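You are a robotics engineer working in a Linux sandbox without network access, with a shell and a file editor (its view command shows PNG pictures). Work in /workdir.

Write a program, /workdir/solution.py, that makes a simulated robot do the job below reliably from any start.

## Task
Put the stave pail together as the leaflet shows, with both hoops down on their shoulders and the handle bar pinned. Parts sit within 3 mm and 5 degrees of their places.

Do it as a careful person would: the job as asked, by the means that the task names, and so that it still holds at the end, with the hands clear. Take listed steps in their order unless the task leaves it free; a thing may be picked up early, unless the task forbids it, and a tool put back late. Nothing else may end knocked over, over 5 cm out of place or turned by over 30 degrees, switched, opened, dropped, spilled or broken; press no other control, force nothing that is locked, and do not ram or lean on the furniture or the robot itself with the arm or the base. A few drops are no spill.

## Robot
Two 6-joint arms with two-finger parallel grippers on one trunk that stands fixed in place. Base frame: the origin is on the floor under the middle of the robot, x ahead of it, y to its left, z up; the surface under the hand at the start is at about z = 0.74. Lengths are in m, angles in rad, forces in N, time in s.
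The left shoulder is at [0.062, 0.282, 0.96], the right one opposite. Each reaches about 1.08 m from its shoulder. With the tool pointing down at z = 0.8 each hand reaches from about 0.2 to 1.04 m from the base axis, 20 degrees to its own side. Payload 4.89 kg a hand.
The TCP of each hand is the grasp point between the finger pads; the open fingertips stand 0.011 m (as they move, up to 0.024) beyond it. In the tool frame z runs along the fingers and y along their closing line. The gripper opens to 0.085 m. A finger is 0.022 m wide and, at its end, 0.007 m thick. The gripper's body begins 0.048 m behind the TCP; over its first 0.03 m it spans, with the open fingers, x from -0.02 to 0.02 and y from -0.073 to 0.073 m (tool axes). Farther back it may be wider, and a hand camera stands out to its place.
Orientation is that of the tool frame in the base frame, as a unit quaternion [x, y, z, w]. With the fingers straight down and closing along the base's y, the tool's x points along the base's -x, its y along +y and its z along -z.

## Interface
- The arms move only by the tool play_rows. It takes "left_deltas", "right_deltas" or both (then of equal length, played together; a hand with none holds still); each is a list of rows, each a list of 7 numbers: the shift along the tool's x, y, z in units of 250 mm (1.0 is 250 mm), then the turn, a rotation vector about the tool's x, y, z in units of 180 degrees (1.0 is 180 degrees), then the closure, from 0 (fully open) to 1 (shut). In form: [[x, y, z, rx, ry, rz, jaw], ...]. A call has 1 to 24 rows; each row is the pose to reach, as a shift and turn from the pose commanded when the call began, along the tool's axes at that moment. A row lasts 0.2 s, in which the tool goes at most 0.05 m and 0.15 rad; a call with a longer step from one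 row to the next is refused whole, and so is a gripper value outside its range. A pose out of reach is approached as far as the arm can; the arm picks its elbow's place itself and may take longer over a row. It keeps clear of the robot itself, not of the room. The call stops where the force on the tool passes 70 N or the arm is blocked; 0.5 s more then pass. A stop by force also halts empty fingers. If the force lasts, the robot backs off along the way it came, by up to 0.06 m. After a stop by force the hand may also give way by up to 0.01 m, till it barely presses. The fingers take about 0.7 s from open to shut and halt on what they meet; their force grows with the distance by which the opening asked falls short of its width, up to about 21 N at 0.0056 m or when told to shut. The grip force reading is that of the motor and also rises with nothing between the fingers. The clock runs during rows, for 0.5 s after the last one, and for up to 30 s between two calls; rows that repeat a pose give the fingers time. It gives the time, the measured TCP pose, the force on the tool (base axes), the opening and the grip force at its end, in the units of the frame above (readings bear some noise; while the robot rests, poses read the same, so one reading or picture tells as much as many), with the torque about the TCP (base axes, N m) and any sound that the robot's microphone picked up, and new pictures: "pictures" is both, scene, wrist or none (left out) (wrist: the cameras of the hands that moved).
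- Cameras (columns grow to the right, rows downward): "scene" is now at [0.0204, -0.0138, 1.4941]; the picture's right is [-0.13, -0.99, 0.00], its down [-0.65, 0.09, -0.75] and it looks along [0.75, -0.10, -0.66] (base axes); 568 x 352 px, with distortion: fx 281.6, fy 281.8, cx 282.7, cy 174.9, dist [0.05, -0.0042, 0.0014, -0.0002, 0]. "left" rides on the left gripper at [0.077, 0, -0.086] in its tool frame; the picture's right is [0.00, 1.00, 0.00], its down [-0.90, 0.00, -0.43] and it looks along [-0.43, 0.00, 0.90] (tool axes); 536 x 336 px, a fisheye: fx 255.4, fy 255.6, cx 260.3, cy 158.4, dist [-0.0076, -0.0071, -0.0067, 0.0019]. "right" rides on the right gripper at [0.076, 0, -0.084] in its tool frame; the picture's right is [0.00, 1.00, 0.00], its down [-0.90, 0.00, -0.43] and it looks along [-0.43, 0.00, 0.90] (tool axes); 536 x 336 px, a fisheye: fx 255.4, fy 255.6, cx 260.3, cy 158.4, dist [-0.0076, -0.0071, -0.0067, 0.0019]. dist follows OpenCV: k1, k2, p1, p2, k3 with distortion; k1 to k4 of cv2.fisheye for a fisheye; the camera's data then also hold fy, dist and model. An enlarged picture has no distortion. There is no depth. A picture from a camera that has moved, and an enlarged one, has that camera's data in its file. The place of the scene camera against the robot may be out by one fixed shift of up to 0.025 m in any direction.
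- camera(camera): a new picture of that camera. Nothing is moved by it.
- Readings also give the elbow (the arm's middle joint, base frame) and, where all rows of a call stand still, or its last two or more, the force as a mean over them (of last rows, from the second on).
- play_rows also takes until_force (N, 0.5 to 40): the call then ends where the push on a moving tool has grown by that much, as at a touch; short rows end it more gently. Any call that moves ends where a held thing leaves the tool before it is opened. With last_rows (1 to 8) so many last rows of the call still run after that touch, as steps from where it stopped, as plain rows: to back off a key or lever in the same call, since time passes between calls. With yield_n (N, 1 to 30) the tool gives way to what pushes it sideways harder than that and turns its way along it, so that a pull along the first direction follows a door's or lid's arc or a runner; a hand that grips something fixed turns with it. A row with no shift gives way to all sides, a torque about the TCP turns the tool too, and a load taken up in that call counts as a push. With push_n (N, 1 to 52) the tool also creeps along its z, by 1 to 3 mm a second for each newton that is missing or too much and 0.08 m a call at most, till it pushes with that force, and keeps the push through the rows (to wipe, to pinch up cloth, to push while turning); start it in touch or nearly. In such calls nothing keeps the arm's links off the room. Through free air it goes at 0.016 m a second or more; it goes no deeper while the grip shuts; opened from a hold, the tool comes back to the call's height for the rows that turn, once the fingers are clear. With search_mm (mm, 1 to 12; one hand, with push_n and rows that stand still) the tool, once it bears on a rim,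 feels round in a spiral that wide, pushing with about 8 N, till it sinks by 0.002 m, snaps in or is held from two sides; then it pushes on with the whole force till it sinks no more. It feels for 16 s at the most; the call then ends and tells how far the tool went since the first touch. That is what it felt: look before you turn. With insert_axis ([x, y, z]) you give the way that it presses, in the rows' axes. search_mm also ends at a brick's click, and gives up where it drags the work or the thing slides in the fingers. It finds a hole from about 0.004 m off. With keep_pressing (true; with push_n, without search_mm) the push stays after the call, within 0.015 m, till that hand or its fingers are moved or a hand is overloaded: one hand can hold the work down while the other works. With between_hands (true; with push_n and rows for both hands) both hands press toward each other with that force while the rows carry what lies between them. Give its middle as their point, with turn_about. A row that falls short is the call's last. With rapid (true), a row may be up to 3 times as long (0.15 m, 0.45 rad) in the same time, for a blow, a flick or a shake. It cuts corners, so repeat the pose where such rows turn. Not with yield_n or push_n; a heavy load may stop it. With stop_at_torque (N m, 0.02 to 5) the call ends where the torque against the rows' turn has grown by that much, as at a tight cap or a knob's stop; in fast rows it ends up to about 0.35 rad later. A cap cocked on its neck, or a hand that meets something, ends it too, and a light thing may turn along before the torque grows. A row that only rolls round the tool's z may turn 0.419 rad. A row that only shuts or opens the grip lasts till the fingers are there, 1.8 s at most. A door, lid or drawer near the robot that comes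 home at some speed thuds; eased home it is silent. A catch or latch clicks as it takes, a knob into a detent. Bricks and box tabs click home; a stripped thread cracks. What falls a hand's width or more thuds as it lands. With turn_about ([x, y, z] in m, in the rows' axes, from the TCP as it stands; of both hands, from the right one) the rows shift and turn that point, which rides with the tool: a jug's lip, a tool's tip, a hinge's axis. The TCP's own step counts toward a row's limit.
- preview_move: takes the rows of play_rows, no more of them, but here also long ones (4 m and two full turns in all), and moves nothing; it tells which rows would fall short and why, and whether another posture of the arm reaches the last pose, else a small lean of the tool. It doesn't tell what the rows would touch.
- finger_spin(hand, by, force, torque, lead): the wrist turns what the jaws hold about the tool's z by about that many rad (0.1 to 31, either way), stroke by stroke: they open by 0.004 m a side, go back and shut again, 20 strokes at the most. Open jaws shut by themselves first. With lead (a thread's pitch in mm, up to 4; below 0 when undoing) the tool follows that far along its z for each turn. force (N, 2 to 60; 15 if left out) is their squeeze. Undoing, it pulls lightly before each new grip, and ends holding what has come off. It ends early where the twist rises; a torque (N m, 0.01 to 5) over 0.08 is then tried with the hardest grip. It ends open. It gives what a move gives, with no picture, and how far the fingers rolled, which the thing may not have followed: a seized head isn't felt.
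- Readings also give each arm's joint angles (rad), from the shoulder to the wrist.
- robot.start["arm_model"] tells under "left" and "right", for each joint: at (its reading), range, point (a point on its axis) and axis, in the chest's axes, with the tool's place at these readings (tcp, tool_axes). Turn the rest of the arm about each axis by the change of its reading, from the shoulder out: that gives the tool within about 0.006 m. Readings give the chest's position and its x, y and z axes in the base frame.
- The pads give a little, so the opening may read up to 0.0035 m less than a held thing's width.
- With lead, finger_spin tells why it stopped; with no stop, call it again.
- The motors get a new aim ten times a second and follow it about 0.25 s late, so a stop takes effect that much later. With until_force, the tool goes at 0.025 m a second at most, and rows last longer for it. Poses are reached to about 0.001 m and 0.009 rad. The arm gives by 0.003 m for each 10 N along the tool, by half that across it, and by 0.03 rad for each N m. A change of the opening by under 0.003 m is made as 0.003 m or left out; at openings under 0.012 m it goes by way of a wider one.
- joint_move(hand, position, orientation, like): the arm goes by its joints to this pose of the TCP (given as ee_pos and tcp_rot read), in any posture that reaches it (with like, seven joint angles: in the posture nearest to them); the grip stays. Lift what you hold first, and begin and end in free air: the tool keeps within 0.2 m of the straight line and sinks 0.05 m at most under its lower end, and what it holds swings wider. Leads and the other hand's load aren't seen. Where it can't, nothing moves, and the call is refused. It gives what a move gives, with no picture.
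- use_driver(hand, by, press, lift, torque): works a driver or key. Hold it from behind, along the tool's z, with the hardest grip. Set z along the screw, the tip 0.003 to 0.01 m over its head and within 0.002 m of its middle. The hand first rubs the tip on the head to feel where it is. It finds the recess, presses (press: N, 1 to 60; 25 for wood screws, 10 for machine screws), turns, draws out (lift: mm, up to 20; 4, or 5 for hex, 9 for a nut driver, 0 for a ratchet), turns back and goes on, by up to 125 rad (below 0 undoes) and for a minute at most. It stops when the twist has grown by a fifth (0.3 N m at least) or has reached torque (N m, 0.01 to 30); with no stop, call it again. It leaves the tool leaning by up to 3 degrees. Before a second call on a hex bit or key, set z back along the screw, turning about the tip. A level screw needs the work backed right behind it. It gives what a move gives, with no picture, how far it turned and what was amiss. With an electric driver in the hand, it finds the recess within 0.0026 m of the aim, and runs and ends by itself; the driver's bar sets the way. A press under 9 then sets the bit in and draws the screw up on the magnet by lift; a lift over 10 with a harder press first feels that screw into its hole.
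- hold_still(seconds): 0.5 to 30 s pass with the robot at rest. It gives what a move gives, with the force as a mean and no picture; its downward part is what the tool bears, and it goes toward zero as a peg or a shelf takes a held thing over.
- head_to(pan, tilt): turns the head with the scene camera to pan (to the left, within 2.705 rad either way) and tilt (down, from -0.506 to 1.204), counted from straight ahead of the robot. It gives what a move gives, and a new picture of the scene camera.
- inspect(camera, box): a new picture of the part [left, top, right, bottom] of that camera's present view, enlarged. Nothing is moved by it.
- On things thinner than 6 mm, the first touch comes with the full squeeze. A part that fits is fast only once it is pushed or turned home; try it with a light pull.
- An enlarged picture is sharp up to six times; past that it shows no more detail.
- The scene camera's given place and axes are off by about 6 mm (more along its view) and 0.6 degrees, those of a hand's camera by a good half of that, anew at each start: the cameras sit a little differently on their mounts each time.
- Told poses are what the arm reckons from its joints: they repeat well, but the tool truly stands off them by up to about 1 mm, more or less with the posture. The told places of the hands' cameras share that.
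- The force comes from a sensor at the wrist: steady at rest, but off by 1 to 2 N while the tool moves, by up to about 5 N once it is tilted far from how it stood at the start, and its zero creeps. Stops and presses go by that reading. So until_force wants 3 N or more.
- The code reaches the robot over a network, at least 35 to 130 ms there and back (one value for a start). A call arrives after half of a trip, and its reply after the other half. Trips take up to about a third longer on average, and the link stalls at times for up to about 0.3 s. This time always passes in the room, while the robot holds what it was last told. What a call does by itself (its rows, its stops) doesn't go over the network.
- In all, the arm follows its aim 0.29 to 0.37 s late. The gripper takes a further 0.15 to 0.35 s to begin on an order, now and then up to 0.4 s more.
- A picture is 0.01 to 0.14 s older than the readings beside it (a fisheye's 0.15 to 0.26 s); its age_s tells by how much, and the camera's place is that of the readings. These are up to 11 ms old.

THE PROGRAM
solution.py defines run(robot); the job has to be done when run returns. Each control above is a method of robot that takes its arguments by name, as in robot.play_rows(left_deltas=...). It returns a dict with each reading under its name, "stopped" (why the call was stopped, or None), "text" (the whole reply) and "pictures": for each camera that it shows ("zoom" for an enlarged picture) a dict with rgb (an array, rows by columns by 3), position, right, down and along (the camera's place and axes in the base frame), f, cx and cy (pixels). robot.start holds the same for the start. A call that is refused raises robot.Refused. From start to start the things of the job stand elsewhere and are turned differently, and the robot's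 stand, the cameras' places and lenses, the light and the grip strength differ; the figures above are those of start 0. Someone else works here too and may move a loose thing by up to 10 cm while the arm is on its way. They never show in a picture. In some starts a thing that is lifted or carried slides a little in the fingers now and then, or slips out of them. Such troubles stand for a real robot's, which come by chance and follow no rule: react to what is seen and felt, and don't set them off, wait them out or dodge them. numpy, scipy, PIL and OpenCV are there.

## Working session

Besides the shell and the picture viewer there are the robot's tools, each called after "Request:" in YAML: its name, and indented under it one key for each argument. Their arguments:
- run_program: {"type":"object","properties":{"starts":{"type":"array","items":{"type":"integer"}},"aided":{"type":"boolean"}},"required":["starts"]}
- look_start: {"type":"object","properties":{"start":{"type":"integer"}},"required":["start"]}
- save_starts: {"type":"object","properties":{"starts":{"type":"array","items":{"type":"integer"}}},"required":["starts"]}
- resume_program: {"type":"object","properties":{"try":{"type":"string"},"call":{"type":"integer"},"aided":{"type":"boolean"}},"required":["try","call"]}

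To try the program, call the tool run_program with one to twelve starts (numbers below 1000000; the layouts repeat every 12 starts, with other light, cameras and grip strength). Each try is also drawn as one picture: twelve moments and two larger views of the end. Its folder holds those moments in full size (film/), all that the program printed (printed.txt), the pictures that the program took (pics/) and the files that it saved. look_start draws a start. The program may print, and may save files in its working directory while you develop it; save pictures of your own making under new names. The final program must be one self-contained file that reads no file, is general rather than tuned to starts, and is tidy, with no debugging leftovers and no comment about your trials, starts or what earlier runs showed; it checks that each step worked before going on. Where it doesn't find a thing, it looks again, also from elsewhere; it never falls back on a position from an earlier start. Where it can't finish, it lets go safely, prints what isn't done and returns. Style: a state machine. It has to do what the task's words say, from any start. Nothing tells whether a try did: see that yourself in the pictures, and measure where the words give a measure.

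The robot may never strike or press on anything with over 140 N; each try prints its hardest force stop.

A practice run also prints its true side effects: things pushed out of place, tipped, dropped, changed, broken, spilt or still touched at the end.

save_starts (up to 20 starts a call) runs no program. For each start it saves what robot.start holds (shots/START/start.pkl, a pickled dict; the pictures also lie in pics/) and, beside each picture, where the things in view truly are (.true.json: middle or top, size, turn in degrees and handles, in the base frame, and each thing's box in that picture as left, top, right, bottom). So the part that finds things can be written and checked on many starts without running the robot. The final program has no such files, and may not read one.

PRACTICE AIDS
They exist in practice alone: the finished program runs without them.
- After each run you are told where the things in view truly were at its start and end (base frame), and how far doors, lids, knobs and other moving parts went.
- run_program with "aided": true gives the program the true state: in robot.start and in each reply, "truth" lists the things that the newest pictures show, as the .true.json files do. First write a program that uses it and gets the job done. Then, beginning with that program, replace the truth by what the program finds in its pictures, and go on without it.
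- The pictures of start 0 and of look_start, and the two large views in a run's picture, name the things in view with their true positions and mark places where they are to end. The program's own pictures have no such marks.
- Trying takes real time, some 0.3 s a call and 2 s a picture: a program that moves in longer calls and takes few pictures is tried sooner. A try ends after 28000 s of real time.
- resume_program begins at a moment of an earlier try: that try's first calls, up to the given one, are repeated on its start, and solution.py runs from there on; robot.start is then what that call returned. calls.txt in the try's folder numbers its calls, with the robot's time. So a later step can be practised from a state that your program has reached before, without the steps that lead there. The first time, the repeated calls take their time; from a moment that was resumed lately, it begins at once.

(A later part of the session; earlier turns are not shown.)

```bash
cd /workdir && cat src/g_find.py
```

```text
from f_grasp import *  # dev

# ----------------------------------------------------- finding what is there

class Grid:
    """Square cells over a rectangle of the table, into which pictures are swept at a chosen height."""

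    def __init__(self, rectangle, step):
        self.low, self.step = rectangle[0], step
        blocks = np.ceil((rectangle[1] - rectangle[0]) / step / 8).astype(int)
        self.size = tuple(8 * blocks)
        self.coarse = self.points(8 * np.moveaxis(np.indices(blocks + 2), 0, -1) - 4.5, 0.0)

    def points(self, cells, z):
        xy = self.low + self.step * np.asarray(cells)
        return np.concatenate([xy, z + 0 * xy[..., :1]], -1)

    def cells(self, pts):
        return tuple(np.clip(np.round((pts[..., :2] - self.low) / self.step).astype(int), 0, np.subtract(self.size, 1)).T)

    def pixels(self, view, z):
        return cv2.resize(view.project(self.coarse + z * EZ).astype(np.float32), None, fx=8, fy=8)[8:-8, 8:-8]

    def sweep(self, view, image, z):
        return cv2.remap(image, self.pixels(view, z), None, cv2.INTER_LINEAR)


def find_table(views, z):
    """The rectangle of the green top, as its least and greatest x and y."""
    grid = Grid(np.array([[0.2, -1.0], [1.5, 1.0]]), 5 * MM)
    green = sum(grid.sweep(v, np.minimum(colours(v)[..., TABLE], unmasked(v)), z) / 255 for v in views)
    seen = sum(grid.sweep(v, unmasked(v), z) / 255 for v in views)
    top = cv2.morphologyEx((green > 0.3 * seen + 0.1).astype(np.uint8), cv2.MORPH_OPEN, np.ones((5, 5)))
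    labels, _ = ndimage.label(cv2.dilate(top, np.ones((9, 9))))
    cells = np.argwhere((labels == np.bincount(labels[top > 0], minlength=2).argmax()) & (top > 0))
    if len(cells) < 8000:
        raise Trouble("the table is not in sight")
    return grid.points(np.percentile(cells, [0.1, 99.9], axis=0), z)[:, :2]


@cached
def edge_image(view):
    """Per pixel, in 127ths: how clearly an edge runs there, as a vector at twice the angle of its normal."""
    channels = contrast(view).astype(np.float32) / 128
    gx, gy = cv2.Sobel(channels, -1, 1, 0), cv2.Sobel(channels, -1, 0, 1)
    xx, yy, xy = (gx * gx).sum(2), (gy * gy).sum(2), (gx * gy).sum(2)
    size = np.sqrt(xx + yy) + 1e-3
    clear = ramp(size, 0.7, 3) * ramp(size / cv2.dilate(size, np.ones((3, 3))), 0.55, 0.9)
    return (127 * cv2.merge([xx - yy, 2 * xy]) * (clear / size ** 2)[..., None]).astype(np.int8)


class Layer:
    """The level edges and a tint on which the views agree, within a range of heights."""

    def __init__(self, grid, views, heights, known, tint):
        self.grid = grid
        sums = np.zeros((len(heights),) + grid.size + (4,), np.float32)
        for view in views:
            free = cv2.erode(unmasked(view) * (1 - silhouette(view, known)), np.ones((5, 5))) / np.float32(255)
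            image = np.dstack([edge_image(view) / np.float32(127), tint(colours(view)) / np.float32(255), free])
            image[..., :3] *= free[..., None]
            along = np.gradient(grid.pixels(view, heights[0]), axis=0).view(np.complex64)
            back = np.conj(along / (np.abs(along) + 1e-9)) ** 2
            for total, z in zip(sums, heights):
                swept = grid.sweep(view, image, z)
                swept.view(np.complex64)[..., :1] *= back
                total += swept
        sums /= sums[..., 3:] + 2
        best = np.hypot(sums[..., 0], sums[..., 1]).argmax(0)
        self.edges = np.take_along_axis(sums, best[None, ..., None], 0)[0, ..., :2].copy()
        self.height = np.asarray(heights)[best]
        self.tint = sums[..., 2].max(0)

    def matches(self, outline, turns, count, tinted=False):
        """Where an outline, given as a closed line of points, lies on the edges: (merit, flat pose), best first."""
        step = self.grid.step
        reach = math.ceil(np.linalg.norm(outline, axis=1).max() / step) + 1
        ends = np.vstack([outline, outline[:1]]) @ [1, 1j] / step
        line = np.concatenate([np.linspace(a, b, math.ceil(2 * abs(b - a)), endpoint=False) for a, b in zip(ends, ends[1:])])
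        along = np.conj(np.gradient(line))
        edges = np.pad(self.edges, ((reach, reach), (reach, reach), (0, 0)))
        merit, angle = np.zeros(self.grid.size), np.zeros(self.grid.size)
        for turn in turns:
            spin = np.exp(1j * turn)
            cells = np.round((line * spin).view(float).reshape(-1, 2)).astype(int) + reach
            template = np.zeros((2 * reach + 1,) * 2 + (2,), np.float32)
            np.add.at(template, tuple(cells.T), (-(along / np.abs(along) / spin) ** 2 / len(line)).view(float).reshape(-1, 2))
            found = cv2.matchTemplate(edges, template, cv2.TM_CCORR)
            if tinted:
                inside = cv2.fillConvexPoly(np.zeros(template.shape[:2], np.float32), cv2.convexHull(cells[:, ::-1]), 1)
                found *= 0.15 + 0.85 * cv2.filter2D(self.tint, -1, inside / inside.sum())
            angle[found > merit] = turn
            merit = np.maximum(merit, found)
        peaks = np.argwhere((merit == ndimage.maximum_filter(merit, 11)) & (merit > 0.04))
        peaks = sorted(map(tuple, peaks), key=lambda cell: -merit[cell])[:count]
        return [(merit[cell], pose(self.grid.points(cell, 0.0), rot(angle[cell] * EZ))) for cell in peaks]

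    def level(self, flat, outline):
        """The height of the edges under an outline."""
        cells = self.grid.cells(apply(flat, layers(*[(outline * [t, 1], 0) for t in np.linspace(0.1, 0.9, 9)])))
        return np.average(self.height[cells], weights=(self.edges[cells] ** 2).sum(1) + 1e-6)


def rectangle(length, width):
    return np.array([[-1, -1], [1, -1], [1, 1], [-1, 1]]) * [length / 2, width / 2]


def pine(classes):
    return classes[..., PINE]


def paper(classes):
    return 255 - np.maximum(classes[..., WOOD], classes[..., TABLE])


def red(classes):
    return classes[..., RED]


def nearest_views(thing, views, count=10):
    showing = [v for v in views if sample(unmasked(v), v.project(thing.middle[None]))[0] > 250]
    return sorted(showing, key=lambda v: np.linalg.norm(v.pose[:3, 3] - thing.middle))[:count]


def core(thing):
    """Points well inside a thing that is all of one piece."""
    shape = thing.shape
    return apply(thing.T, shape.middle + 0.6 * (shape.sparse[::3] - shape.middle))


def crown(stave):
    """Points inside the top of a stave."""
    return apply(stave.T, cuboid(np.linspace(-11, 11, 5) * MM, (5 * MM,), STAVE_LENGTH[stave.kind] - np.array([5, 9, 13]) * MM))


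def share(points, views, colour):
    """How much of what lies at the points shows this class of colour."""
    pixels = [(v, v.project(points)) for v in views]
    shown = [sample(colours(v), px)[sample(unmasked(v), px) > 250, colour] for v, px in pixels]
    return np.concatenate(shown + [[0]]).mean() / 255


def clashes(thing, others):
    close = [o for o in others if np.linalg.norm(o.middle - thing.middle) < o.shape.radius + thing.shape.radius]
    return any((o.shape.depths(apply(inv(o.T), core(thing))).min(1) < 0).mean() > 0.15 for o in close)


def turned_over(thing):
    """The thing in the poses that look much like its own."""
    about_middle = lambda turn: thing.T @ pose(thing.shape.middle, rot(turn)) @ pose(-thing.shape.middle)
    if thing.kind in STAVE_LENGTH:
        return [thing.at(about_middle(math.pi * axis)) for axis in (EX, EY, EZ)]
    if thing.kind == "bottom":
        return [thing.at(about_middle(side * FACET / 3 * EZ)) for side in (1, -1)]
    return []


COUNTS = {"bottom": 1, "wide": 1, "narrow": 1, "short": 10, "long": 2, "bar": 1, "pin": 1,
          "rack": 2, "block": 1, "leaflet": 1}
FAINT, SEEN, SURE, CERTAIN = 0.25, 0.4, 0.52, 0.6


def freedom(world, thing):
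    """How a thing may differ from its pose. One that rests on the table is put exactly there and can only slide."""
    stave = thing.kind in STAVE_LENGTH
    if thing.kind == "pin" and abs(thing.T[2, 2]) < 0.15:
        level = frame(thing.T[:3, 2] * [1, 1, 0], EZ)
    elif stave and thing.T[2, 1] > math.cos(0.015):
        level = laid_flat(world, thing)[:3, :3]
    elif tilt_of(thing.T) < 0.015:
        level = rot(yaw_of(thing.T) * EZ)
    else:
        return FREE
    thing.T = centred(thing.kind, thing.middle, level).T
    height = thing.skin[:, 2].min() - (world.ground(thing.middle) if stave else world.table_z)
    if height > 4 * MM:
        return UPRIGHT
    thing.T = shifted(thing.T, -height * EZ)
    return FLAT


def right_way_round(world, thing, views, others):
    """The likeliest of the poses that look much alike; one that rests flat is likelier than one that doesn't."""
    guesses = [thing.at(thing.T)] + turned_over(thing)
    guesses += [g.at(laid_flat(world, g)) for g in guesses if g.kind in STAVE_LENGTH and g.T[2, 1] > 0.92]

    def merit(guess):
        spread = freedom(world, guess)
        fit(guess, views, others, COARSE[1:], spread)
        sunk = max(0.0, world.table_z - 1.5 * MM - guess.skin[:, 2].min())
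        return likeness(guess, views, others) - 15 * sunk + 0.05 * (spread == FLAT)

    return max(guesses, key=merit)


def hoop_on(bottom, kind, views, others):
    """The best fit of a hoop that has caught at any height on the staves."""
    guesses = [Thing(kind, shifted(bottom.T, z * EZ)) for z in np.arange(HOOP_Z[kind], STAVE_TOP + 7 * MM, 7 * MM)]
    return max(guesses, key=lambda guess: fit(guess, views, others, COARSE, (0.002, 0.002, 0.01, 0.1, 0.1, 1e-6)))


class Survey:
    """Brings the world up to date with a set of views. The things in `joined` can only move as one."""

    def __init__(self, world, views, joined=()):
        self.world, self.views, self.joined = world, views, joined
        self.grid = Grid(world.table + [[0.005, 0.05], [-0.04, -0.05]], 2.5 * MM)

    def update(self):
        for step in (self.drop_gone, self.find_furniture, self.calibrate, self.find_standing_staves, self.calibrate,
                     self.find_rings, self.find_lying_staves, self.find_small_things, self.find_pin,
                     self.find_leaning_staves, self.calibrate, self.review, self.note_clutter):
            step()

    def unknowns(self):
        joined = [t for t in self.joined if t in self.world.things]
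        loose = [Unknown([t], freedom(self.world, t)) for t in self.world.things if t not in joined]
        return loose + [Unknown(joined, FLAT)] if joined else loose

    def share(self, thing, colour, points=core):
        return share(points(thing), nearest_views(thing, self.views), colour)

    def is_there(self, thing):
        judge(thing, outlines(thing, nearest_views(thing, self.views), self.world.things))
        if thing.kind in STAVE_LENGTH and thing in self.joined:
            return thing.visible < 60 or self.share(thing, PINE, crown) > 0.65
        return thing.visible < 60 or thing.score > (SURE if thing.kind in SLENDER and thing not in self.joined else FAINT)

    def drop_gone(self):
        self.calibrate()
        self.world.things = list(filter(self.is_there, self.world.things))

    def missing(self, *kinds):
        return sum(COUNTS[kind] - len(self.world.of_kind(kind)) for kind in kinds)

    def wanted(self, *kinds):
        """How many more of these kinds are looked for: the missing ones, and better finds for the doubtful ones."""
        return self.missing(*kinds) + sum(t.score < CERTAIN and t not in self.joined for t in self.world.of_kind(*kinds))

    def layer(self, heights, known, tint):
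        return Layer(self.grid, self.views, self.world.table_z + np.array(heights) * MM, known, tint)

    def standing(self, kind, flat, height=0.0):
        return Thing(kind, shifted(flat, (self.world.table_z + height) * EZ))

    def best(self, guesses, spread=FREE, reaches=COARSE):
        """Fit each guess to the pictures and give the one that they bear out best."""
        views = nearest_views(guesses[0], self.views)
        for guess in guesses:
            fit(guess, views, self.world.things, reaches, spread)
        return max(guesses, key=lambda guess: guess.score)

    def right_way_round(self, thing):
        return right_way_round(self.world, thing, nearest_views(thing, self.views), self.world.things)

    def admit(self, finds, least=SEEN):
        things = self.world.things
        for thing in sorted(finds, key=lambda t: -t.score - t.shape.radius * 3):
            if thing.score > least and self.wanted(thing.kind) and not clashes(thing, things):
                things.append(thing)
                if self.missing(thing.kind) < 0:
                    things.remove(min(set(self.world.of_kind(thing.kind)) - set(self.joined), key=lambda t: t.score))

    def find_furniture(self):
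        layer = self.layer(range(5, 30, 5), self.world.things, paper)
        found = layer.matches(rectangle(0.04, LEAFLET[0]) + [0.02, 0], np.radians(range(-40, 41, 2)), 3 * self.missing("leaflet"), True)
        self.admit([self.best([self.standing("leaflet", T)], FLAT, (20, 15, 10, 6, 4, 3)) for _, T in found], FAINT)
        found = layer.matches(rectangle(*2 * RACK[:2]), np.radians(range(0, 180, 5)), 3 * self.missing("rack"))
        self.admit([self.best([self.standing("rack", T)], FLAT) for _, T in found], FAINT)

    def find_rings(self):
        layer = self.layer(range(5, 30, 5), self.world.of_kind("bottom", *HOOPS, *STAVE_LENGTH), paper)
        kinds = [kind for kind in ("bottom", *HOOPS) if self.missing(kind)]
        rings = [self.best([self.standing(kind, T @ turned(a * EZ)) for a in (0, 0.17, 0.35)[:1 if kind in HOOPS else 3]], FLAT)
                 for _, T in layer.matches(polygon(0.08, 48), [0], len(kinds) + 1) for kind in kinds]
        for ring in sorted(rings, key=lambda t: -t.score):
            hollow = self.share(ring, TABLE) > 0.15
            apart = all(gap(ring.T, other.T)[0] > 0.03 for other in self.world.of_kind("bottom", *HOOPS))
            if apart and hollow == (ring.kind in HOOPS) and ring.score > FAINT and self.missing(ring.kind):
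                self.world.things.append(ring)
        for kind in HOOPS if len(self.joined) > FACETS else []:
            if self.missing(kind):
                self.admit([hoop_on(self.joined[0], kind, nearest_views(self.joined[0], self.views), self.world.things)])

    def find_standing_staves(self):
        finds = []
        for kind, length in STAVE_LENGTH.items():
            layer = self.layer(length / MM + np.array([-2, 2.5, 7]), self.world.of_kind(*STAVE_LENGTH), pine)
            for _, T in layer.matches(rectangle(0.038, 0.009), np.radians(range(0, 180, 15)), 6 * self.wanted(kind), True):
                foot = np.clip(layer.level(T, rectangle(0.038, 0.009)) + 2 * MM - length - self.world.table_z, 0, FLOOR)
                guesses = [self.standing(kind, T @ turned(a * EZ) @ pose(-5 * MM * EY), foot) for a in (0, math.pi)]
                if share(core(guesses[0]), self.views, WOOD) > 0.75:
                    finds.append(self.best(guesses, UPRIGHT))
        self.admit(finds)

    def find_lying_staves(self):
        layer = self.layer(range(5, 50, 5), self.world.of_kind("leaflet", *STAVE_LENGTH), pine)
        finds = []
        for kind, (width, rolls) in itertools.product(STAVE_LENGTH, ((0.039, (0,)), (0.029, (-45, 45)), (0.018, (-105, -75)))):
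            outline = rectangle(STAVE_LENGTH[kind], width)
            for _, T in layer.matches(outline, np.radians(range(0, 180, 4)), 2 * self.wanted(kind), True):
                middle = T[:3, 3] + layer.level(T, outline) * EZ
                guesses = [centred(kind, middle, T[:3, :3] @ frame(EX, EY) @ rot(roll * EZ)) for roll in np.radians(rolls)]
                if self.share(guesses[0], WOOD) > 0.75:
                    finds.append(self.best(guesses))
        finds = [self.right_way_round(t) for t in finds if t.score > 0.3 and self.share(t, PINE) > 0.72]
        self.admit(finds, SURE)

    def find_small_things(self):
        layer = self.layer(range(5, 30, 5), self.world.things, red)
        h, head = BAR_SIDE / 2, 15 * MM
        side = np.array([[-BAR_END, head], [BAR_NECK, head], [BAR_NECK, h], [BAR_END, h]])
        found = layer.matches(np.vstack([side, side[::-1] * [1, -1]]), np.radians(range(0, 360, 4)), 3 * self.missing("bar"))
        self.admit([self.best([self.standing("bar", T @ turned(a * EZ), h) for a in (0, math.pi)]) for _, T in found])
        found = layer.matches(rectangle(2 * BLOCK[0], 2 * BLOCK[0]), np.radians(range(0, 90, 10)), 3 * self.missing("block"))
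        self.admit([self.best([self.standing("block", T)], FLAT) for _, T in found])

    def find_pin(self):
        layer = self.layer(range(5, 55, 8), self.world.of_kind("leaflet"), red)
        redness = cv2.blur(layer.tint, (5, 5))
        spot = self.grid.points(np.unravel_index(redness.argmax(), redness.shape), self.world.table_z)
        head = (PIN_SHAFT + PIN_HEAD / 2) * EZ
        lying = [frame(heading(a), EZ) for a in np.arange(12) * math.pi / 6]
        guesses = [Thing("pin", pose(spot + PIN_HEAD_R * EZ - R @ head, R)) for R in lying] + [Thing("pin", pose(spot))]
        self.admit([self.best(guesses, (0.01, 0.01, 0.004, 0.1, 0.1, 0.4))])

    def leftovers(self):
        """Clouds of points that no view sees through and that the known things don't account for."""
        world, leaflets = self.world, self.world.of_kind("leaflet")
        grid, heights = Grid(world.table + [[0.01], [-0.02]], 5 * MM), world.table_z + np.arange(7, 200, 5) * MM
        votes = np.zeros((len(heights),) + grid.size + (3,), np.float32)
        for view in self.views:
            seen = unmasked(view)
            ground = view.on_plane(np.dstack(np.indices(seen.shape)[::-1]), world.table_z)[..., :2]
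            over_table = np.all((ground > world.table[0] + 0.01) & (ground < world.table[1] - 0.01), -1)
            solid = colours(view)[..., [WOOD, RED]].max(2)
            odd = np.where(silhouette(view, leaflets), colours(view)[..., PINE], solid * over_table)
            odd *= 1 - cv2.dilate(silhouette(view, [t for t in world.things if t not in leaflets]), np.ones((5, 5)))
            image = np.minimum(np.dstack([255 - cv2.dilate(solid, np.ones((3, 3))), odd, seen]), seen[..., None])
            for total, z in zip(votes, heights):
                total += grid.sweep(view, image, z)
        clear, odd, seen = np.moveaxis(votes, -1, 0)
        solid = (clear < 0.08 * seen) & (odd > 0.2 * seen + 255)
        cells = np.argwhere(solid)
        points = grid.points(cells[:, 1:], heights[cells[:, :1]])
        for leaflet in leaflets:
            solid[tuple(cells.T)] = leaflet.shape.depths(apply(inv(leaflet.T), points))[:, 0] > 6 * MM
        labels = ndimage.label(solid)[0][tuple(cells.T)]
        clouds = [points[labels == k] for k, size in enumerate(np.bincount(labels)) if k and size > 50]
        return [cloud for cloud in clouds if cloud[:, 2].min() < world.table_z + 0.05]

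    def find_leaning_staves(self):
        finds = []
        for cloud in self.leftovers() if self.wanted(*STAVE_LENGTH) else []:
            centre = cloud.mean(0)
            along, across, _ = np.linalg.svd(cloud - centre, full_matrices=False)[2]
            along *= math.copysign(1, along[2])
            low, high = np.percentile((cloud - centre) @ along, [1, 99])
            for kind, length in STAVE_LENGTH.items():
                if self.wanted(kind) and high - low > 0.05:
                    guesses = [centred(kind, centre + t * along, frame(along, across) @ rot(roll * EZ))
                               for t in (low + length / 2, (low + high) / 2, high - length / 2) for roll in (0, 0.8, 1.6, 2.4)]
                    finds.append(self.right_way_round(self.best(guesses, reaches=(14, 10) + COARSE)))
        self.admit(finds, SURE)

    def calibrate(self):
        """Fit all things and the cameras' mounts together."""
        adjust(self.unknowns(), self.views, reaches=(6, 4, 3, 2, 1.5, 1.5), camera="mount")

    def review(self):
        """Settle which way round each thing is, now that all that hides it is known."""
        things = self.world.things
        adjust(self.unknowns(), self.views, (), FINE, "jitter")
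        for k, thing in enumerate(things):
            if thing not in self.joined:
                others = things[:k] + things[k + 1:]
                thing.T = right_way_round(self.world, thing, nearest_views(thing, self.views, 14), others).T
                freedom(self.world, thing)

    def note_clutter(self):
        points = np.vstack(self.leftovers() + [np.zeros((0, 3))])
        for leaflet in self.world.of_kind("leaflet"):
            points = points[leaflet.shape.depths(apply(inv(leaflet.T), points))[:, 0] > 0.035]
        self.world.clutter = thinned(points, 8 * MM)


def place_camera(world, views, reaches, offsets=((0, 0, 0),)):
    """Find a camera's mount from the known things, setting out from each of the offsets."""
    mount, tries = views[0].mount, []
    start = mount.T
    for offset in offsets:
        mount.T = shifted(start, offset)
        scores = adjust([Unknown(world.things, FIXED)], views, reaches=reaches, camera="mount")
        tries.append((np.mean(scores), mount.T))
    mount.T = max(tries, key=lambda pair: pair[0])[1]
```

```bash
cd /workdir && head -380 src/h_job.py
```

```text
from g_find import *  # dev

# --------------------------------------------------------------------- pail

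LONG_SLOTS, FAR_SLOTS, NEAR_SLOTS = (0, 6), (7, 8, 9, 10, 11), (1, 2, 3, 4, 5)
STEPS = [("long", LONG_SLOTS), ("short", FAR_SLOTS), ("short", NEAR_SLOTS),
         ("wide", ("wide",)), ("narrow", ("narrow",)), ("bar", ("bar",)), ("pin", ("pin",))]
NAMES = {"bottom": "bottom", "short": "short stave", "long": "long stave", "wide": "wide hoop", "narrow": "narrow hoop",
         "bar": "handle bar", "pin": "pin"}
BAR_Y = STAVE_RADII[2] + 0.8 * MM + BAR_NECK


class Pail:
    """The bottom and the parts put on it so far. The bottom's y points to the left long stave."""

    def __init__(self, bottom):
        bottom.T = pose(bottom.T[:3, 3], rot(wrap(yaw_of(bottom.T), FACET) * EZ))
        self.bottom = bottom
        self.parts = {}

    def take_stock(self, world):
        """Count as fitted just those things that are at a place in the pail."""
        self.parts = {}
        for kind, slots in STEPS[:-1]:
            for slot, thing in itertools.product(slots, world.of_kind(kind)):
                off = thing.middle - apply(self.place(slot), thing.shape.middle)
                if np.linalg.norm(off * [1, 1, 0.1 if kind in HOOPS else 1]) < 8 * MM and (kind not in STAVE_LENGTH or gap(thing.T, self.place(slot))[1] < 0.2):
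                    self.parts[slot] = thing
        for pin in world.of_kind("pin") if "bar" in self.parts else []:
            if gap(pin.T, self.place("pin"))[0] < 5 * MM:
                self.parts["pin"] = pin

    def imagined(self, world, shift, last):
        """The world without its loose parts, and with the pail moved by the shift and built up to the last kind."""
        steps = STEPS[:1 + max(k for k, (kind, _) in enumerate(STEPS) if kind == last)]
        built = [Thing(kind, shifted(self.place(slot), shift)) for kind, slots in steps for slot in slots if slot != "pin"]
        return world.changed(world.of_kind(*NAMES), built + [self.bottom.at(shifted(self.bottom.T, shift))])

    @property
    def score(self):
        """How well the last pictures bore the pail out as a whole."""
        return sum(t.score * t.visible for t in self.members) / (sum(t.visible for t in self.members) + 1)

    @property
    def between_steps(self):
        return len(self.parts) in itertools.accumulate(len(slots) for _, slots in STEPS)

    @property
    def members(self):
        return [self.bottom, *self.parts.values()]

    @property
    def points(self):
        return np.vstack([t.skin[::60] for t in self.members])

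    def landmarks(self, kind):
        """What a hand's camera should take in to line up a part of this kind."""
        if kind in STAVE_LENGTH:
            return self.bottom.skin[::200]
        if kind == "pin":
            return apply(self.parts["bar"].T, cuboid((0.03, BAR_END), (-0.02, 0.02), (0,)))
        return apply(self.bottom.T, layers((polygon(STAVE_RADII[2], 12), STAVE_TOP), (polygon(STAVE_RADII[2], 2, math.pi / 2), 0.19)))

    def next_step(self):
        for kind, slots in STEPS:
            free = [slot for slot in slots if slot not in self.parts]
            if free:
                return kind, free
        return None, []

    def place(self, slot):
        """Where the part for a slot is to end."""
        T = self.bottom.T
        if slot in HOOPS:
            return T @ pose(HOOP_Z[slot] * EZ)
        if slot == "bar":
            return T @ pose([0, BAR_Y, FLOOR + EYE_Z], rot(-math.pi / 2 * EZ))
        if slot == "pin":
            return pose(apply(self.parts["bar"].T, BAR_HOLE * EX) + (BAR_SIDE / 2 - PIN_SHAFT) * EZ, T[:3, :3])
        return T @ turned(slot * FACET * EZ) @ pose([0, APOTHEM + 0.4 * MM, FLOOR])

    @property
    def staves(self):
        return {slot: part for slot, part in self.parts.items() if part.kind in STAVE_LENGTH}

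    @property
    def hoops(self):
        return {slot: part for slot, part in self.parts.items() if part.kind in HOOPS}

    def stray(self, slot):
        """How far a part is from its place: at its middle, or about half of that at a stave's top or a hoop's rim."""
        part, place = self.parts[slot], self.place(slot)
        middle = part.middle - apply(place, part.shape.middle)
        if part.kind in HOOPS:
            return max(abs(middle[2]), 0.55 * (abs(middle[2]) + HOOPS[slot][0] * min(tilt_of(part.T), math.pi - tilt_of(part.T))))
        top = middle + (part.T - place)[:3, 2] * part.shape.middle[2]
        return max(np.linalg.norm(middle), 0.55 * np.linalg.norm(top))

    @property
    def unknowns(self):
        """The pail may have been nudged as a whole, and the bar may have slid in it."""
        bar = [part for part in self.members if part.kind == "bar"]
        return [Unknown(group, NUDGED) for group in ([part for part in self.members if part not in bar], bar) if group]

    def bar_pose(self):
        """The bar's place, in line with the holes as they now stand."""
        T = self.place("bar")
        left, right = (apply(self.parts[slot].T, np.array([0, 5 * MM, EYE_Z])) for slot in LONG_SLOTS)
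        along = unit(right - left)
        return pose(left + along * (along @ (T[:3, 3] - left)), frame(along, T[:3, 2])[:, [2, 1, 0]] * [1, -1, 1])

    def stave_seats(self, slot, free):
        T = self.place(slot)
        hover = T @ pose(19 * MM * EZ)
        beside = [self.parts.get((slot + side) % FACETS) for side in (1, -1)]
        cost = 3.0 * (all(beside) and len(free) > 1) + 1.0 * (not any(p and p.kind == "long" for p in beside))
        cost += 0.7 * (not any(beside))
        starts = [(hover @ pose([0, 0.025, 0.006]), 0.4), (hover @ pose(0.115 * EZ), 0.8)]
        if not any(beside):
            starts.append((hover @ pose(0.012 * EZ), 0.0))
        for side, part in zip((1, -1), beside):
            if any(beside) and not part:
                starts.append((self.place(slot + 0.5 * side) @ pose(0.027 * EZ), 0.0))
        return [Seat(slot, [start, hover, T], cost + extra) for start, extra in starts]

    def seats(self, kind, free):
        if kind in STAVE_LENGTH:
            return [seat for slot in free for seat in self.stave_seats(slot, free)]
        T = self.place(kind)
        if kind == "bar":
            travel = BAR_END - BAR_Y + STAVE_RADII[2]
            ends = [T, T @ turned(math.pi * EX)]
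            return [Seat(kind, [end @ pose(-(travel + back) * EX) for back in (0.015, 0.004)] + [end]) for end in ends]
        ends = [T @ turned(k * math.pi / 12 * EZ) for k in range(24)]
        if kind == "pin":
            return [Seat(kind, [shifted(end, (PIN_SHAFT + up) * EZ) for up in (0.02, 0.004)] + [end]) for end in ends]
        height = HOOPS[kind][1]
        heights = [FLOOR + STAVE_LENGTH["long"] + 0.012, STAVE_TOP + 0.004, STAVE_TOP + 0.0035 + PINCH[kind] - height]
        ends += [end @ pose(height * EZ, rot(math.pi * EX)) for end in ends]
        return [Seat(kind, [shifted(end, (z - HOOP_Z[kind]) * EZ) for z in heights]) for end in ends]


# ------------------------------------------------------------- state machine

IN_HAND = (0.004, 0.0005, 0.004, 0.02, 0.08, 0.02)
LYING = (0.004, 0.004, 0.001, 0.01, 0.01, 0.08)
NUDGED = (0.004, 0.004, 1e-6, 1e-6, 1e-6, 0.03)
LEANING = (0.001, 0.0005, 0.0003, 0.04, 0.012, 0.02)
RESTING = (0.001, 0.001, 0.001, 0.004, 0.004, 0.001)
ASTRAY, ASKEW = 2.0 * MM, 3.0 * MM
RETRIES, SETBACKS, MENDINGS, CLEARINGS, MOST_STATES = 5, 6, 8, 16, 700

# From where a hand's camera surveys the table: ahead of its middle, to the hand's side of it, yaw and tilt.
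LOOKOUTS = [(-0.30, 0.40, 0, 0), (-0.30, 0.10, 0, 0), (-0.12, 0.02, 0, 0), (-0.08, 0.24, 0, 0.1), (-0.08, 0.45, 0, 0.1),
            (0.06, 0.38, 0, 0.1), (0.04, 0.16, 0, 0.15), (-0.02, 0.10, 1.3, 0), (-0.22, 0.10, 1.3, 0), (0.0, 0.30, 2.6, 0),
            (-0.20, 0.42, -1.5, 0), (0.04, 0.42, -1.5, 0), (0.0, 0.18, -1.5, 0)]
TALLEST = 0.26


class Job:
    """Each state is a method that does one step and gives the next state."""

    def __init__(self, robot):
        self.rig, self.world, self.pail = Rig(robot), World(), None
        self.plan = self.arm = self.slot = self.way = self.helper = None
        self.after_parking = None
        self.retries = self.setbacks = self.mendings = self.clearings = self.progress = 0

    def run(self):
        state = self.survey
        for _ in range(MOST_STATES):
            try:
                state = state()
            except Trouble as trouble:
                state = self.setback(state, trouble)
            if not state:
                return
        self.abandon()

    def setback(self, state, trouble):
        print(f"{state.__name__}: {trouble}")
        self.setbacks += 1
        return self.recover if self.setbacks < SETBACKS + 4 else self.abandon

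    def retry(self, reason):
        """Back the load out the way it came, to line it up anew."""
        self.retries += 1
        if self.retries > RETRIES:
            raise Trouble(reason)
        print(f"Once more: {reason}")
        arm, other = self.arm, self.rig.other(self.arm)
        if arm.trail:
            self.rig.withdraw(arm, *arm.trail[::-1])
        if other.load:
            self.release(other)
            self.make_room(arm)
        return self.carry

    # ---- moving

    def space(self, arm):
        return Space(self.world, [arm.load], self.rig.other(arm))

    def travel(self, arm, goal):
        if max(gap(arm.T, goal)) > 0.002:
            arm.trail = []
            self.rig.run(arm, Route(self.space(arm), arm, goal).rows())
        arm.trail = []

    def make_room(self, arm):
        other = self.rig.other(arm)
        self.travel(other, home_pose(other))

    def go_home(self):
        for arm in sorted(self.rig.arms, key=lambda arm: -arm.T[2, 3]):
            self.travel(arm, home_pose(arm))

    def stand_off(self, arm, T, direction, distances):
        """The first pose along a direction that is well clear of the things, else the farthest that can be had."""
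        space, best = self.space(arm), shifted(T, distances[0] * direction)
        carried = apply(arm.grip, arm.load.shape.sparse) if arm.load else None
        width = arm.width if arm.load else arm.opening
        before = -math.inf
        for distance in distances:
            goal = shifted(T, distance * direction)
            clearance = space.gaps(arm.kin, arm.joints(goal), width, carried)[0][0]
            if not arm.reaches(goal) or clearance < min(before - MM, 5 * MM):
                break
            best, before = goal, clearance
            if clearance > 0.016:
                break
        return best

    def grasp(self, arm, thing, grasp):
        T, opening = thing.T @ grasp.T, arm.opening
        self.rig.slide(arm, backed(T, gap(arm.T, T)[0]), backed(T, 0.022))
        if self.rig.feel(arm, T, force=6):
            raise Trouble(f"the fingers met something on the way to the {NAMES[thing.kind]}")
        self.rig.set_jaws(arm, grasp.width - 8 * MM if grasp.width > 0.025 else 0.0)
        if abs(arm.width - grasp.width) > 3 * MM:
            self.rig.set_jaws(arm, opening)
            raise Trouble(f"the fingers did not close on the {NAMES[thing.kind]}")
        arm.load, arm.grip, arm.opening = thing, inv(grasp.T), 0.0

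    def release(self, arm, play=RELEASE):
        arm.load = None
        self.rig.set_jaws(arm, arm.width + play)
        self.rig.withdraw(arm, self.stand_off(arm, arm.T, -arm.T[:3, 2], (0.04, 0.06, 0.09, 0.12)))

    def take_hold(self, hold):
        """Grip a part where it stands."""
        arm, part = hold.arm, hold.thing
        arm.opening = hold.opening
        T = part.T @ hold.grasp.T
        self.travel(arm, self.stand_off(arm, T, -T[:3, 2], (0.04, 0.08, 0.12)))
        if part in self.pail.members:
            self.measure_pail(self.look(arm, part.skin[::20], self.pail.points))
        else:
            self.measure_loose(arm, part)
        self.grasp(arm, part, hold.grasp)

    def set_upright(self, arm):
        slot = next(slot for slot, part in self.pail.parts.items() if part is arm.load)
        self.rig.feel(arm, arm.holding(self.pail.place(slot)), force=12)

    # ---- looking

    def tour(self, aside):
        """Pictures from above, by each hand in turn. Until they are read, all the room below counts as filled."""
        world, views = self.world, []
        lid = min(world.table_z + TALLEST, min(arm.T[2, 3] for arm in self.rig.arms) - 0.04)
        world.clutter = layers((lattice(world.table, 0.012), lid))
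        for arm in self.rig.arms:
            self.make_room(arm)
            arm.opening = OPEN
            for ahead, out, yaw, tilt in LOOKOUTS:
                x, y = world.table.mean(0) + [ahead + aside, (out + aside) * arm.kin.sign]
                T = pose([x, y, world.table_z + TALLEST + 0.08], rot((yaw + 10 * aside) * arm.kin.sign * EZ) @ rot(-tilt * EY) @ DOWN)
                if arm.reaches(T) and self.space(arm).gaps(arm.kin, arm.joints(T), OPEN)[0][0] > 0.015:
                    self.travel(arm, T)
                    views.append(self.rig.picture(arm.side))
        self.go_home()
        return views

    def look(self, arm, points, context=np.zeros((0, 3))):
        """Enlarged views of the points from all cameras; the far ones take in the context too."""
        wide = np.vstack([points, context])
        return self.rig.zoom(arm.side, points) + self.rig.zoom("scene", wide) + self.rig.zoom(self.rig.other(arm).side, wide)

    def measure_loose(self, arm, thing):
        world = self.world
        views, others = self.look(arm, thing.skin[::20]), [t for t in world.things if t is not thing]
        spread = np.minimum(LYING, freedom(world, thing))
        adjust([Unknown([thing], spread)], views, others, camera="jitter")
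        other_way = right_way_round(world, thing, views, others)
        if gap(other_way.T, thing.T)[1] > 1 or freedom(world, other_way) == FLAT != freedom(world, thing):
            thing.T, thing.score = other_way.T, other_way.score
        if thing.score < SEEN:
            raise Trouble(f"the {NAMES[thing.kind]} is not where it should be")
        if thing.kind in ("bar", "pin"):
            fit_lengthwise(thing, views, others, spread)

    def held(self, arm):
        return Unknown([arm.load], IN_HAND, arm.T @ pose(0.01 * EZ))

    def find_load(self, arm, views):
        """Find how the load lies in the hand, even if it has turned or slid there. Tells whether it is seen."""
        load, pads = arm.load, arm.T @ pose(0.01 * EZ)
        guesses = [load.at(load.T)]
        slips = [pose([0, 0, z], rot(turn * EY)) for z in (0, 0.008) for turn in (0, 0.12, -0.12, 0.3, -0.3, 0.55, -0.55, 0.9, -0.9)]
        slips += [turned(turn * axis) for axis in (EX, EZ) for turn in (0.3, -0.3)]
        others = [t for t in self.world.things if t is not load]
        if fit(guesses[0], views, others, COARSE[1:], IN_HAND, pads) < SURE + 0.1:
            guesses += [load.at(pads @ slip @ inv(pads) @ load.T) for slip in slips]
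            for guess in guesses[1:]:
                fit(guess, views, others, COARSE, IN_HAND, pads)
        best = max(guesses, key=lambda guess: guess.score * guess.visible / (guess.visible + 20))
        if best.score > 0.3:
            load.T = best.T
            if load.kind in ("bar", "pin"):
                fit_lengthwise(load, views, others, IN_HAND, pads)
            arm.grip = inv(arm.T) @ load.T
        return best.score > 0.3

    def measure_load(self, arm, with_pail=False):
        """Find how the load lies in the hand, and where the pail stands against it."""
        load, pail = arm.load, self.pail
        if with_pail:
            views = self.look(arm, np.vstack([load.skin[::20], pail.landmarks(load.kind)]), pail.points)
        else:
            views = self.look(arm, load.skin[::20])
        seen = self.find_load(arm, views)
        if with_pail:
            adjust([Unknown(pail.members, NUDGED)], views, self.world.things, (6, 4, 2.5))
        adjust([self.held(arm)] + (pail.unknowns if with_pail else []), views, self.world.things, FINE, "jitter")
        arm.grip = inv(arm.T) @ load.T
        if not seen or load.score < SEEN:
            raise Trouble(f"the {NAMES[load.kind]} is not seen in the hand")
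        if with_pail and pail.score < FAINT:
            raise Trouble("the pail is not where it should be")

    def measure_bar(self):
        """Find the held bar, the stave that the other hand braces, and the rest of the pail."""
        arm, stave = self.arm, self.rig.other(self.arm).load
        views = self.look(arm, np.vstack([arm.load.skin[::20], stave.skin[::40]]), self.pail.points)
        if not self.find_load(arm, views):
            raise Trouble("the handle bar is not seen in the hand")
        rest = [t for t in self.pail.members if t is not stave]
        adjust([self.held(arm), Unknown([stave], LEANING, stave.T), Unknown(rest, NUDGED)], views, self.world.things, FINE, "jitter")
        for hand in self.rig.arms:
            hand.grip = inv(hand.T) @ hand.load.T

    def is_down(self):
        load = self.arm.load
        off = load.middle - apply(self.pail.place(self.slot), load.shape.middle)
        return off[2] < 2.5 * MM and np.linalg.norm(off) < 5 * MM

    def measure_pail(self, views):
        """Find the pail, and then each of its parts by itself."""
        pail, things = self.pail, self.world.things
        adjust([Unknown(pail.members, NUDGED)], views, things, COARSE[1:], "jitter")
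        if pail.score < FAINT:
            raise Trouble("the pail is not where it should be")
        for slot, stave in pail.staves.items():
            tries = []
            for lean in (0, 0.03, 0.06, 0.09, -0.02):
                stave.T = pail.place(slot) @ turned(lean * EX)
                tries.append((fit(stave, views, things, FINE, LEANING, stave.T) - 2 * abs(lean), stave.T))
            stave.T = max(tries, key=lambda pair: pair[0])[1]
        for hoop in pail.hoops.values():
            hoop.T = pail.place(hoop.kind)
            if fit(hoop, views, things, FINE, RESTING) < SURE:
                caught = hoop_on(pail.bottom, hoop.kind, views, [t for t in things if t is not hoop])
                hoop.T = caught.T if caught.score > hoop.score + 0.1 else hoop.T
        if "bar" in pail.parts:
            fit_lengthwise(pail.parts["bar"], views, things, FREE)
        unknowns = [Unknown([t], LEANING, t.T) if t.kind in STAVE_LENGTH else Unknown([t], RESTING if t.kind in HOOPS else FREE)
                    for t in pail.parts.values()]
        adjust(unknowns + [Unknown([pail.bottom], FIXED)], views, things, FINE[1:], "jitter")
```

```bash
cd /workdir && tail -n +381 src/h_job.py
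```

```text
    # ---- planning

    def loose(self, *kinds):
        return [t for t in self.world.of_kind(*kinds) if t not in self.pail.members]

    def seats(self):
        kind, free = self.pail.next_step()
        seats = self.pail.seats(kind, free)
        if kind == "bar":
            holds = plan_holds(self.world, self.rig.arms, self.pail.parts[0], brace_grasps())
            seats = [Seat(kind, seat.way, hold.cost, hold) for seat in seats for hold in holds]
        return seats

    def set_aside(self, things):
        """The state that begins to get one of the things into the open, or None."""
        self.plan = self.clearings < CLEARINGS and plan_clearing(self.world, self.rig.arms, things, self.loose(*GRASPS))
        self.clearings += bool(self.plan)
        self.after_parking = self.clear_site
        return self.plan and getattr(self, self.plan.action)

    # ---- states

    def survey(self):
        rig, world = self.rig, self.world
        if self.setbacks > SETBACKS:
            return self.finish
        if world.things:
            self.go_home()
        else:
            rig.aim_head(0.8 * EX + world.table_z * EZ)
            world.table = find_table(list(rig.lenses.values()), world.table_z)
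        views = []
        for aside in (0.0, -0.05):
            views += self.tour(aside)
            if not world.things:
                world.table = find_table(views, world.table_z)
            survey = Survey(world, views, self.pail.members if self.pail else ())
            survey.update()
            if not survey.missing(*GRASPS):
                break
        if survey.missing("bottom"):
            raise Trouble("the pail's bottom is not found")
        bottom = world.of_kind("bottom")[0]
        if not self.pail or self.pail.bottom is not bottom:
            self.pail = Pail(bottom)
        self.pail.take_stock(world)
        place_camera(world, [rig.aim_head(bottom.middle)], (30, 20, 12, 8, 5, 4), 0.018 * np.array([0 * EX, EX, -EX, EY, -EY]))
        tiles = [bottom.middle + cuboid((-0.15, 0.15), (y - 0.12, y + 0.12), (0, 0.15)) for y in (-0.25, 0, 0.25)]
        place_camera(world, [view for tile in tiles for view in rig.zoom("scene", tile)], (5, 3, 2, 1.5))
        return self.clear_site

    def clear_site(self):
        """Parts go aside that lie where the pail is to stand, or that it would hem in."""
        world, arms, pail = self.world, self.rig.arms, self.pail
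        shift = np.zeros(3) if pail.parts else plan_site(world, arms, pail.bottom)
        parts = self.loose(*GRASPS)
        for part in parts:
            skin = part.skin - pail.bottom.T[:3, 3]
            distance = np.min([np.linalg.norm((skin - t * shift)[:, :2], axis=1) for t in np.linspace(0, 1, 5)], 0)
            in_the_way = (distance < RIM + 0.008).any() if shift.any() else (distance[skin[:, 2] > RIM_TOP] < RIM).any()
            if not in_the_way and distance.min() < RIM + 0.08:
                now = plan_lift(world.changed(parts), arms, [part])
                later = plan_lift(pail.imagined(world, shift, part.kind), arms, [part])
                in_the_way = not later or (now and later.cost > now.cost + 3)
            state = in_the_way and self.set_aside([part])
            if state:
                return state
        self.plan = shift.any() and self.clearings < CLEARINGS and plan_draw(world, arms, pail.bottom, shift)
        self.clearings += bool(self.plan)
        return self.draw if self.plan else self.inspect if pail.between_steps else self.choose

    def draw(self):
        arm = self.plan.arm
        self.make_room(arm)
        self.take_hold(self.plan)
        self.rig.feel(arm, shifted(arm.T, self.plan.shift), force=12)
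        self.release(arm)
        return self.survey

    def choose(self):
        kind, _ = self.pail.next_step()
        if not kind:
            return self.finish
        if not self.loose(kind):
            raise Trouble(f"no {NAMES[kind]} is found")
        seats = self.seats()
        if not seats:
            raise Trouble(f"there is no way to fit the {NAMES[kind]}")
        self.plan, self.after_parking = plan_fetch(self.world, self.rig.arms, self.loose(kind), seats), None
        if self.plan:
            return self.pick
        state = self.set_aside(self.loose(kind))
        if not state:
            raise Trouble(f"no {NAMES[kind]} can be reached")
        return state

    def pick(self):
        arm, thing, grasp = self.plan.arm, self.plan.thing, self.plan.grasp
        self.arm, self.retries = arm, 0
        self.make_room(arm)
        arm.opening = self.plan.opening
        T = thing.T @ grasp.T
        self.travel(arm, self.stand_off(arm, T, -T[:3, 2], (0.05, 0.08, 0.11, 0.14)))
        self.measure_loose(arm, thing)
        thing.misses.append(thing.T @ grasp.T)
        if np.dot(gap(thing.T @ grasp.T, T), (1, 0.02)) > 6 * MM:
            thing.misses.pop()
            return self.clear_site
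        self.grasp(arm, thing, grasp)
        self.rig.withdraw(arm, self.stand_off(arm, arm.T, EZ, (0.03, 0.06, 0.1, 0.14)))
        self.measure_load(arm)
        return self.park if self.after_parking else self.carry if grasp.final else self.hand_over

    def park(self):
        arm, thing = self.arm, self.arm.load
        self.make_room(arm)
        parking = plan_parking(self.world, arm, self.pail.bottom.middle)
        if not parking:
            raise Trouble(f"there is no room to set the {NAMES[thing.kind]} down")
        self.travel(arm, shifted(parking.T, 0.05 * EZ))
        self.rig.slide(arm, shifted(parking.T, 0.025 * EZ))
        self.rig.feel(arm, shifted(parking.T, -2 * MM * EZ))
        self.release(arm, 0.02)
        thing.T = shifted(thing.T, (self.world.table_z - thing.skin[:, 2].min()) * EZ)
        if self.after_parking != self.survey:
            self.measure_loose(arm, thing)
        return self.after_parking

    def drag(self):
        arm, thing = self.plan.arm, self.plan.thing
        self.make_room(arm)
        self.rig.set_jaws(arm, 0.0)
        self.travel(arm, self.stand_off(arm, self.plan.T, EZ, (0.06, 0.1, 0.14)))
        planned = thing.middle
        self.measure_loose(arm, thing)
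        T = shifted(self.plan.T, thing.middle - planned)
        self.rig.slide(arm, shifted(T, 0.03 * EZ), shifted(T, 0.015 * EZ))
        if not self.rig.feel(arm, shifted(T, (self.plan.lowest - T[2, 3]) * EZ), force=3, step=0.002):
            raise Trouble(f"the fingers do not come down on the {NAMES[thing.kind]}")
        self.rig.run(arm, straight([arm.T, shifted(arm.T, self.plan.shift)], 0.004), push_n=4)
        self.world.things.remove(thing)
        self.world.drags.append((thing.middle, self.plan.shift))
        self.rig.withdraw(arm, self.stand_off(arm, arm.T, EZ, (0.06, 0.1, 0.14)))
        return self.survey

    def hand_over(self):
        giver, taker, thing = self.arm, self.rig.other(self.arm), self.arm.load
        x = self.world.table[0, 0] + 0.15
        places = [np.array([x, self.pail.bottom.T[1, 3] + y, self.world.table_z + 0.28]) for y in (-0.17, 0.17)]
        relay = plan_relay(self.world, giver, taker, self.seats(), places)
        if not relay:
            raise Trouble(f"there is no way to hand the {NAMES[thing.kind]} over")
        self.travel(giver, giver.holding(relay.held))
        taker.opening = relay.grasp.width + 20 * MM
        self.travel(taker, backed(thing.T @ relay.grasp.T, 0.06))
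        self.measure_load(giver)
        self.grasp(taker, thing, relay.grasp)
        taker.trail, giver.load, self.arm = [], None, taker
        self.rig.set_jaws(giver, giver.width + 12 * MM)
        self.rig.withdraw(giver, backed(giver.T, 0.06))
        self.make_room(taker)
        self.measure_load(taker)
        return self.carry

    def carry(self):
        arm = self.arm
        plan = functools.partial(plan_seat, Space(self.world, [arm.load]), arm, arm.load.shape, inv(arm.grip), arm.width, self.seats())
        seating = plan() or plan(slack=2 * MM)
        if not seating:
            raise Trouble(f"the {NAMES[arm.load.kind]} can't be fitted as it is held")
        self.slot, self.helper = seating.seat.name, seating.seat.helper
        self.way = inv(self.pail.place(self.slot)) @ seating.seat.way
        self.travel(arm, self.goal(0))
        self.measure_load(arm, with_pail=True)
        if np.dot(gap(arm.T, self.goal(0)), (1, 0.15)) > 8 * MM:
            return self.retry(f"the {NAMES[arm.load.kind]} has shifted in the hand")
        self.rig.slide(arm, self.goal(0), step=0.01)
        return {"wide": self.lay_hoop, "narrow": self.lay_hoop, "bar": self.thread_bar, "pin": self.set_pin}.get(self.slot, self.set_stave)

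    def goal(self, k):
        return self.arm.holding(self.pail.place(self.slot) @ self.way[k])

    def set_stave(self):
        self.rig.feel(self.arm, self.goal(1), shifted(self.goal(2), -2 * MM * EZ), force=6)
        return self.let_go() if self.is_down() else self.retry("the stave is not down in the groove")

    def let_go(self, play=RELEASE):
        part = self.arm.load
        self.pail.parts[self.slot] = part
        self.release(self.arm, play)
        part.T = self.pail.place(self.slot) if self.slot not in ("bar", "pin") else part.T
        return self.inspect

    def inspect(self):
        pail = self.pail
        self.measure_pail(self.look(self.arm, pail.points[::4] if "wide" in pail.parts else pail.landmarks("short"), pail.points))
        if len(pail.parts) > self.progress:
            self.progress, self.setbacks = len(pail.parts), 0
        for part in pail.parts.values():
            if part.score < FAINT and part.visible > 90:
                raise Trouble(f"a {NAMES[part.kind]} is not in its place")
        self.slot = max(pail.staves, key=pail.stray, default=None)
        if pail.staves and pail.stray(self.slot) > (ASTRAY if pail.between_steps else ASKEW) and self.mendings < MENDINGS:
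            self.mendings += 1
            return self.spread if self.slot in LONG_SLOTS and pail.hoops else self.straighten
        self.slot = max(pail.hoops, key=pail.stray, default=None)
        if pail.hoops and pail.stray(self.slot) > ASKEW and self.mendings < MENDINGS:
            self.mendings += 1
            return self.press_hoop
        return self.choose

    def straighten(self):
        stave = self.pail.parts[self.slot]
        holds = plan_holds(self.world, self.rig.arms, stave, crown_grasps(stave.kind))
        if not holds:
            return self.choose
        self.arm = holds[0].arm
        self.make_room(self.arm)
        self.take_hold(holds[0])
        self.set_upright(self.arm)
        return self.let_go()

    def spread(self):
        """Under the hoops one long stave follows the other, so both are set upright together."""
        holds = [plan_holds(self.world, self.rig.arms, self.pail.parts[slot], brace_grasps()) for slot in LONG_SLOTS]
        pairs = [(a, b) for a, b in itertools.product(*holds) if a.stance.leaves_room(b.arm, b.stance.T, OPEN, 0.012)]
        if not pairs:
            return self.straighten
        pair = min(pairs, key=lambda pair: pair[0].cost + pair[1].cost)
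        self.make_room(pair[0].arm)
        for hold in pair:
            self.take_hold(hold)
        for arm in self.rig.arms:
            self.set_upright(arm)
        for arm in self.rig.arms:
            self.release(arm)
        return self.inspect

    def lay_hoop(self):
        arm = self.arm
        if self.rig.feel(arm, self.goal(1), force=5):
            return self.retry("the hoop meets the long staves")
        self.measure_load(arm, with_pail=True)
        if self.rig.feel(arm, self.goal(1), self.goal(2), force=5) and arm.T[2, 3] > self.goal(2)[2, 3] + 2 * MM:
            return self.retry("the hoop meets the short staves")
        return self.let_go(37 * MM)

    def press_hoop(self):
        """Press the high side of a hoop down with one fingertip; the other finger passes inside the pail."""
        pail, width = self.pail, 44 * MM
        radius, height = HOOPS[self.slot]
        normal = pail.parts[self.slot].T[:3, 2] * np.sign(pail.parts[self.slot].T[2, 2])
        tip = [0, radius - HOOP_WALL - APOTHEM - 0.8 * MM - width / 2, HOOP_Z[self.slot] + height - FLOOR]
        above = (STAVE_LENGTH["short"] + 0.03 - tip[2]) * EZ
        space = Space(self.world, [t for t in pail.members if t.kind != "long"])
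        options = []
        for arm, slot, press in itertools.product(self.rig.arms, FAR_SLOTS + NEAR_SLOTS, both_ways(tip, -EZ, EY, width, 0)):
            T = pail.place(slot) @ press.T
            if arm.reaches([T, shifted(T, above)]) and space.hand_gap(T, width) > 5 * MM:
                options.append((strain(arm.joints(T)) + 100 * pail.place(slot)[:3, 1] @ normal, arm, slot, press))
        if not options:
            return self.choose
        _, arm, slot, press = min(options, key=lambda option: option[0])
        self.arm, arm.opening = arm, width
        self.make_room(arm)
        self.travel(arm, shifted(pail.place(slot) @ press.T, above))
        self.measure_pail(self.look(arm, pail.points[::4], pail.points))
        T = pail.place(slot) @ press.T
        self.rig.feel(arm, shifted(T, above), T, force=8)
        self.rig.withdraw(arm, self.stand_off(arm, shifted(T, above), EZ, (0, 0.04, 0.08)))
        return self.inspect

    def thread_bar(self):
        arm = self.arm
        self.take_hold(self.helper)
        self.set_upright(self.helper.arm)
        self.rig.slide(arm, self.goal(1), step=0.01)
        self.measure_bar()
        start, end = (self.pail.bar_pose() @ self.way[k] for k in (1, 2))
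        self.rig.slide(arm, arm.holding(start), step=0.005)
        if self.rig.feel(arm, arm.holding(end @ pose(-7 * MM * EX)), force=9 + 2 * self.retries):
            return self.retry("the handle bar sticks")
        return self.seat_bar

    def seat_bar(self):
        """Push the bar on till its head bears on the braced stave."""
        arm, helper, bar = self.arm, self.rig.other(self.arm), self.arm.load
        for force in (6, 12):
            self.rig.feel(arm, shifted(arm.T, 0.013 * bar.T[:3, 0]), force=force, step=1.2 * MM)
            self.measure_bar()
            if (inv(self.pail.place("bar")) @ bar.T)[0, 3] > -1.5 * MM:
                self.let_go()
                self.set_upright(helper)
                self.release(helper)
                return self.inspect
        return self.retry("the handle bar stops short")

    def set_pin(self):
        arm = self.arm
        self.rig.slide(arm, self.goal(1), step=0.01)
        self.measure_load(arm, with_pail=True)
        self.rig.slide(arm, self.goal(1), step=0.005)
        self.rig.feel(arm, shifted(self.goal(2), -1 * MM * EZ), force=5 + self.retries, step=0.003)
        self.measure_load(arm, with_pail=True)
        return self.let_go() if self.is_down() else self.retry("the pin is not down in its hole")

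    def recover(self):
        """Back out the way the hands came, let go of the pail, and put down what is still held."""
        members = self.pail.members if self.pail else []
        for arm in sorted(self.rig.arms, key=lambda arm: (arm.load is not None) + (arm.load in members)):
            if arm.load in members:
                self.release(arm)
            elif arm.trail:
                self.rig.withdraw(arm, *arm.trail[::-1])
        for arm in self.rig.arms:
            if arm.load and (self.find_load(arm, self.look(arm, arm.load.skin[::20])) or arm.width > 4 * MM):
                self.arm, self.after_parking = arm, self.survey
                return self.park
            if arm.load:
                self.world.things.remove(arm.load)
                arm.load = None
        return self.survey

    def finish(self):
        self.go_home()
        return self.report()

    def abandon(self):
        """Lower what is held till it rests, let go and rise."""
        for arm in self.rig.arms:
            with contextlib.suppress(Trouble):
                if arm.load:
                    self.rig.feel(arm, shifted(arm.T, (self.world.table_z - arm.load.skin[:, 2].min()) * EZ))
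                    self.rig.set_jaws(arm, arm.width + RELEASE)
                self.rig.feel(arm, shifted(arm.T, max(0.0, self.world.table_z + TALLEST - arm.T[2, 3]) * EZ), force=10)
        return self.report()

    def report(self):
        missing = [NAMES[kind] for kind, slots in STEPS for slot in slots if not self.pail or slot not in self.pail.parts]
        askew = [NAMES[part.kind] for slot, part in self.pail.parts.items() if self.pail.stray(slot) > ASKEW] if self.pail else []
        if missing or askew:
            print(f"Not done. Not fitted: {', '.join(missing) or 'none'}. Askew: {', '.join(askew) or 'none'}.")
        else:
            print("The pail is together.")


def run(robot):
    Job(robot).run()
```

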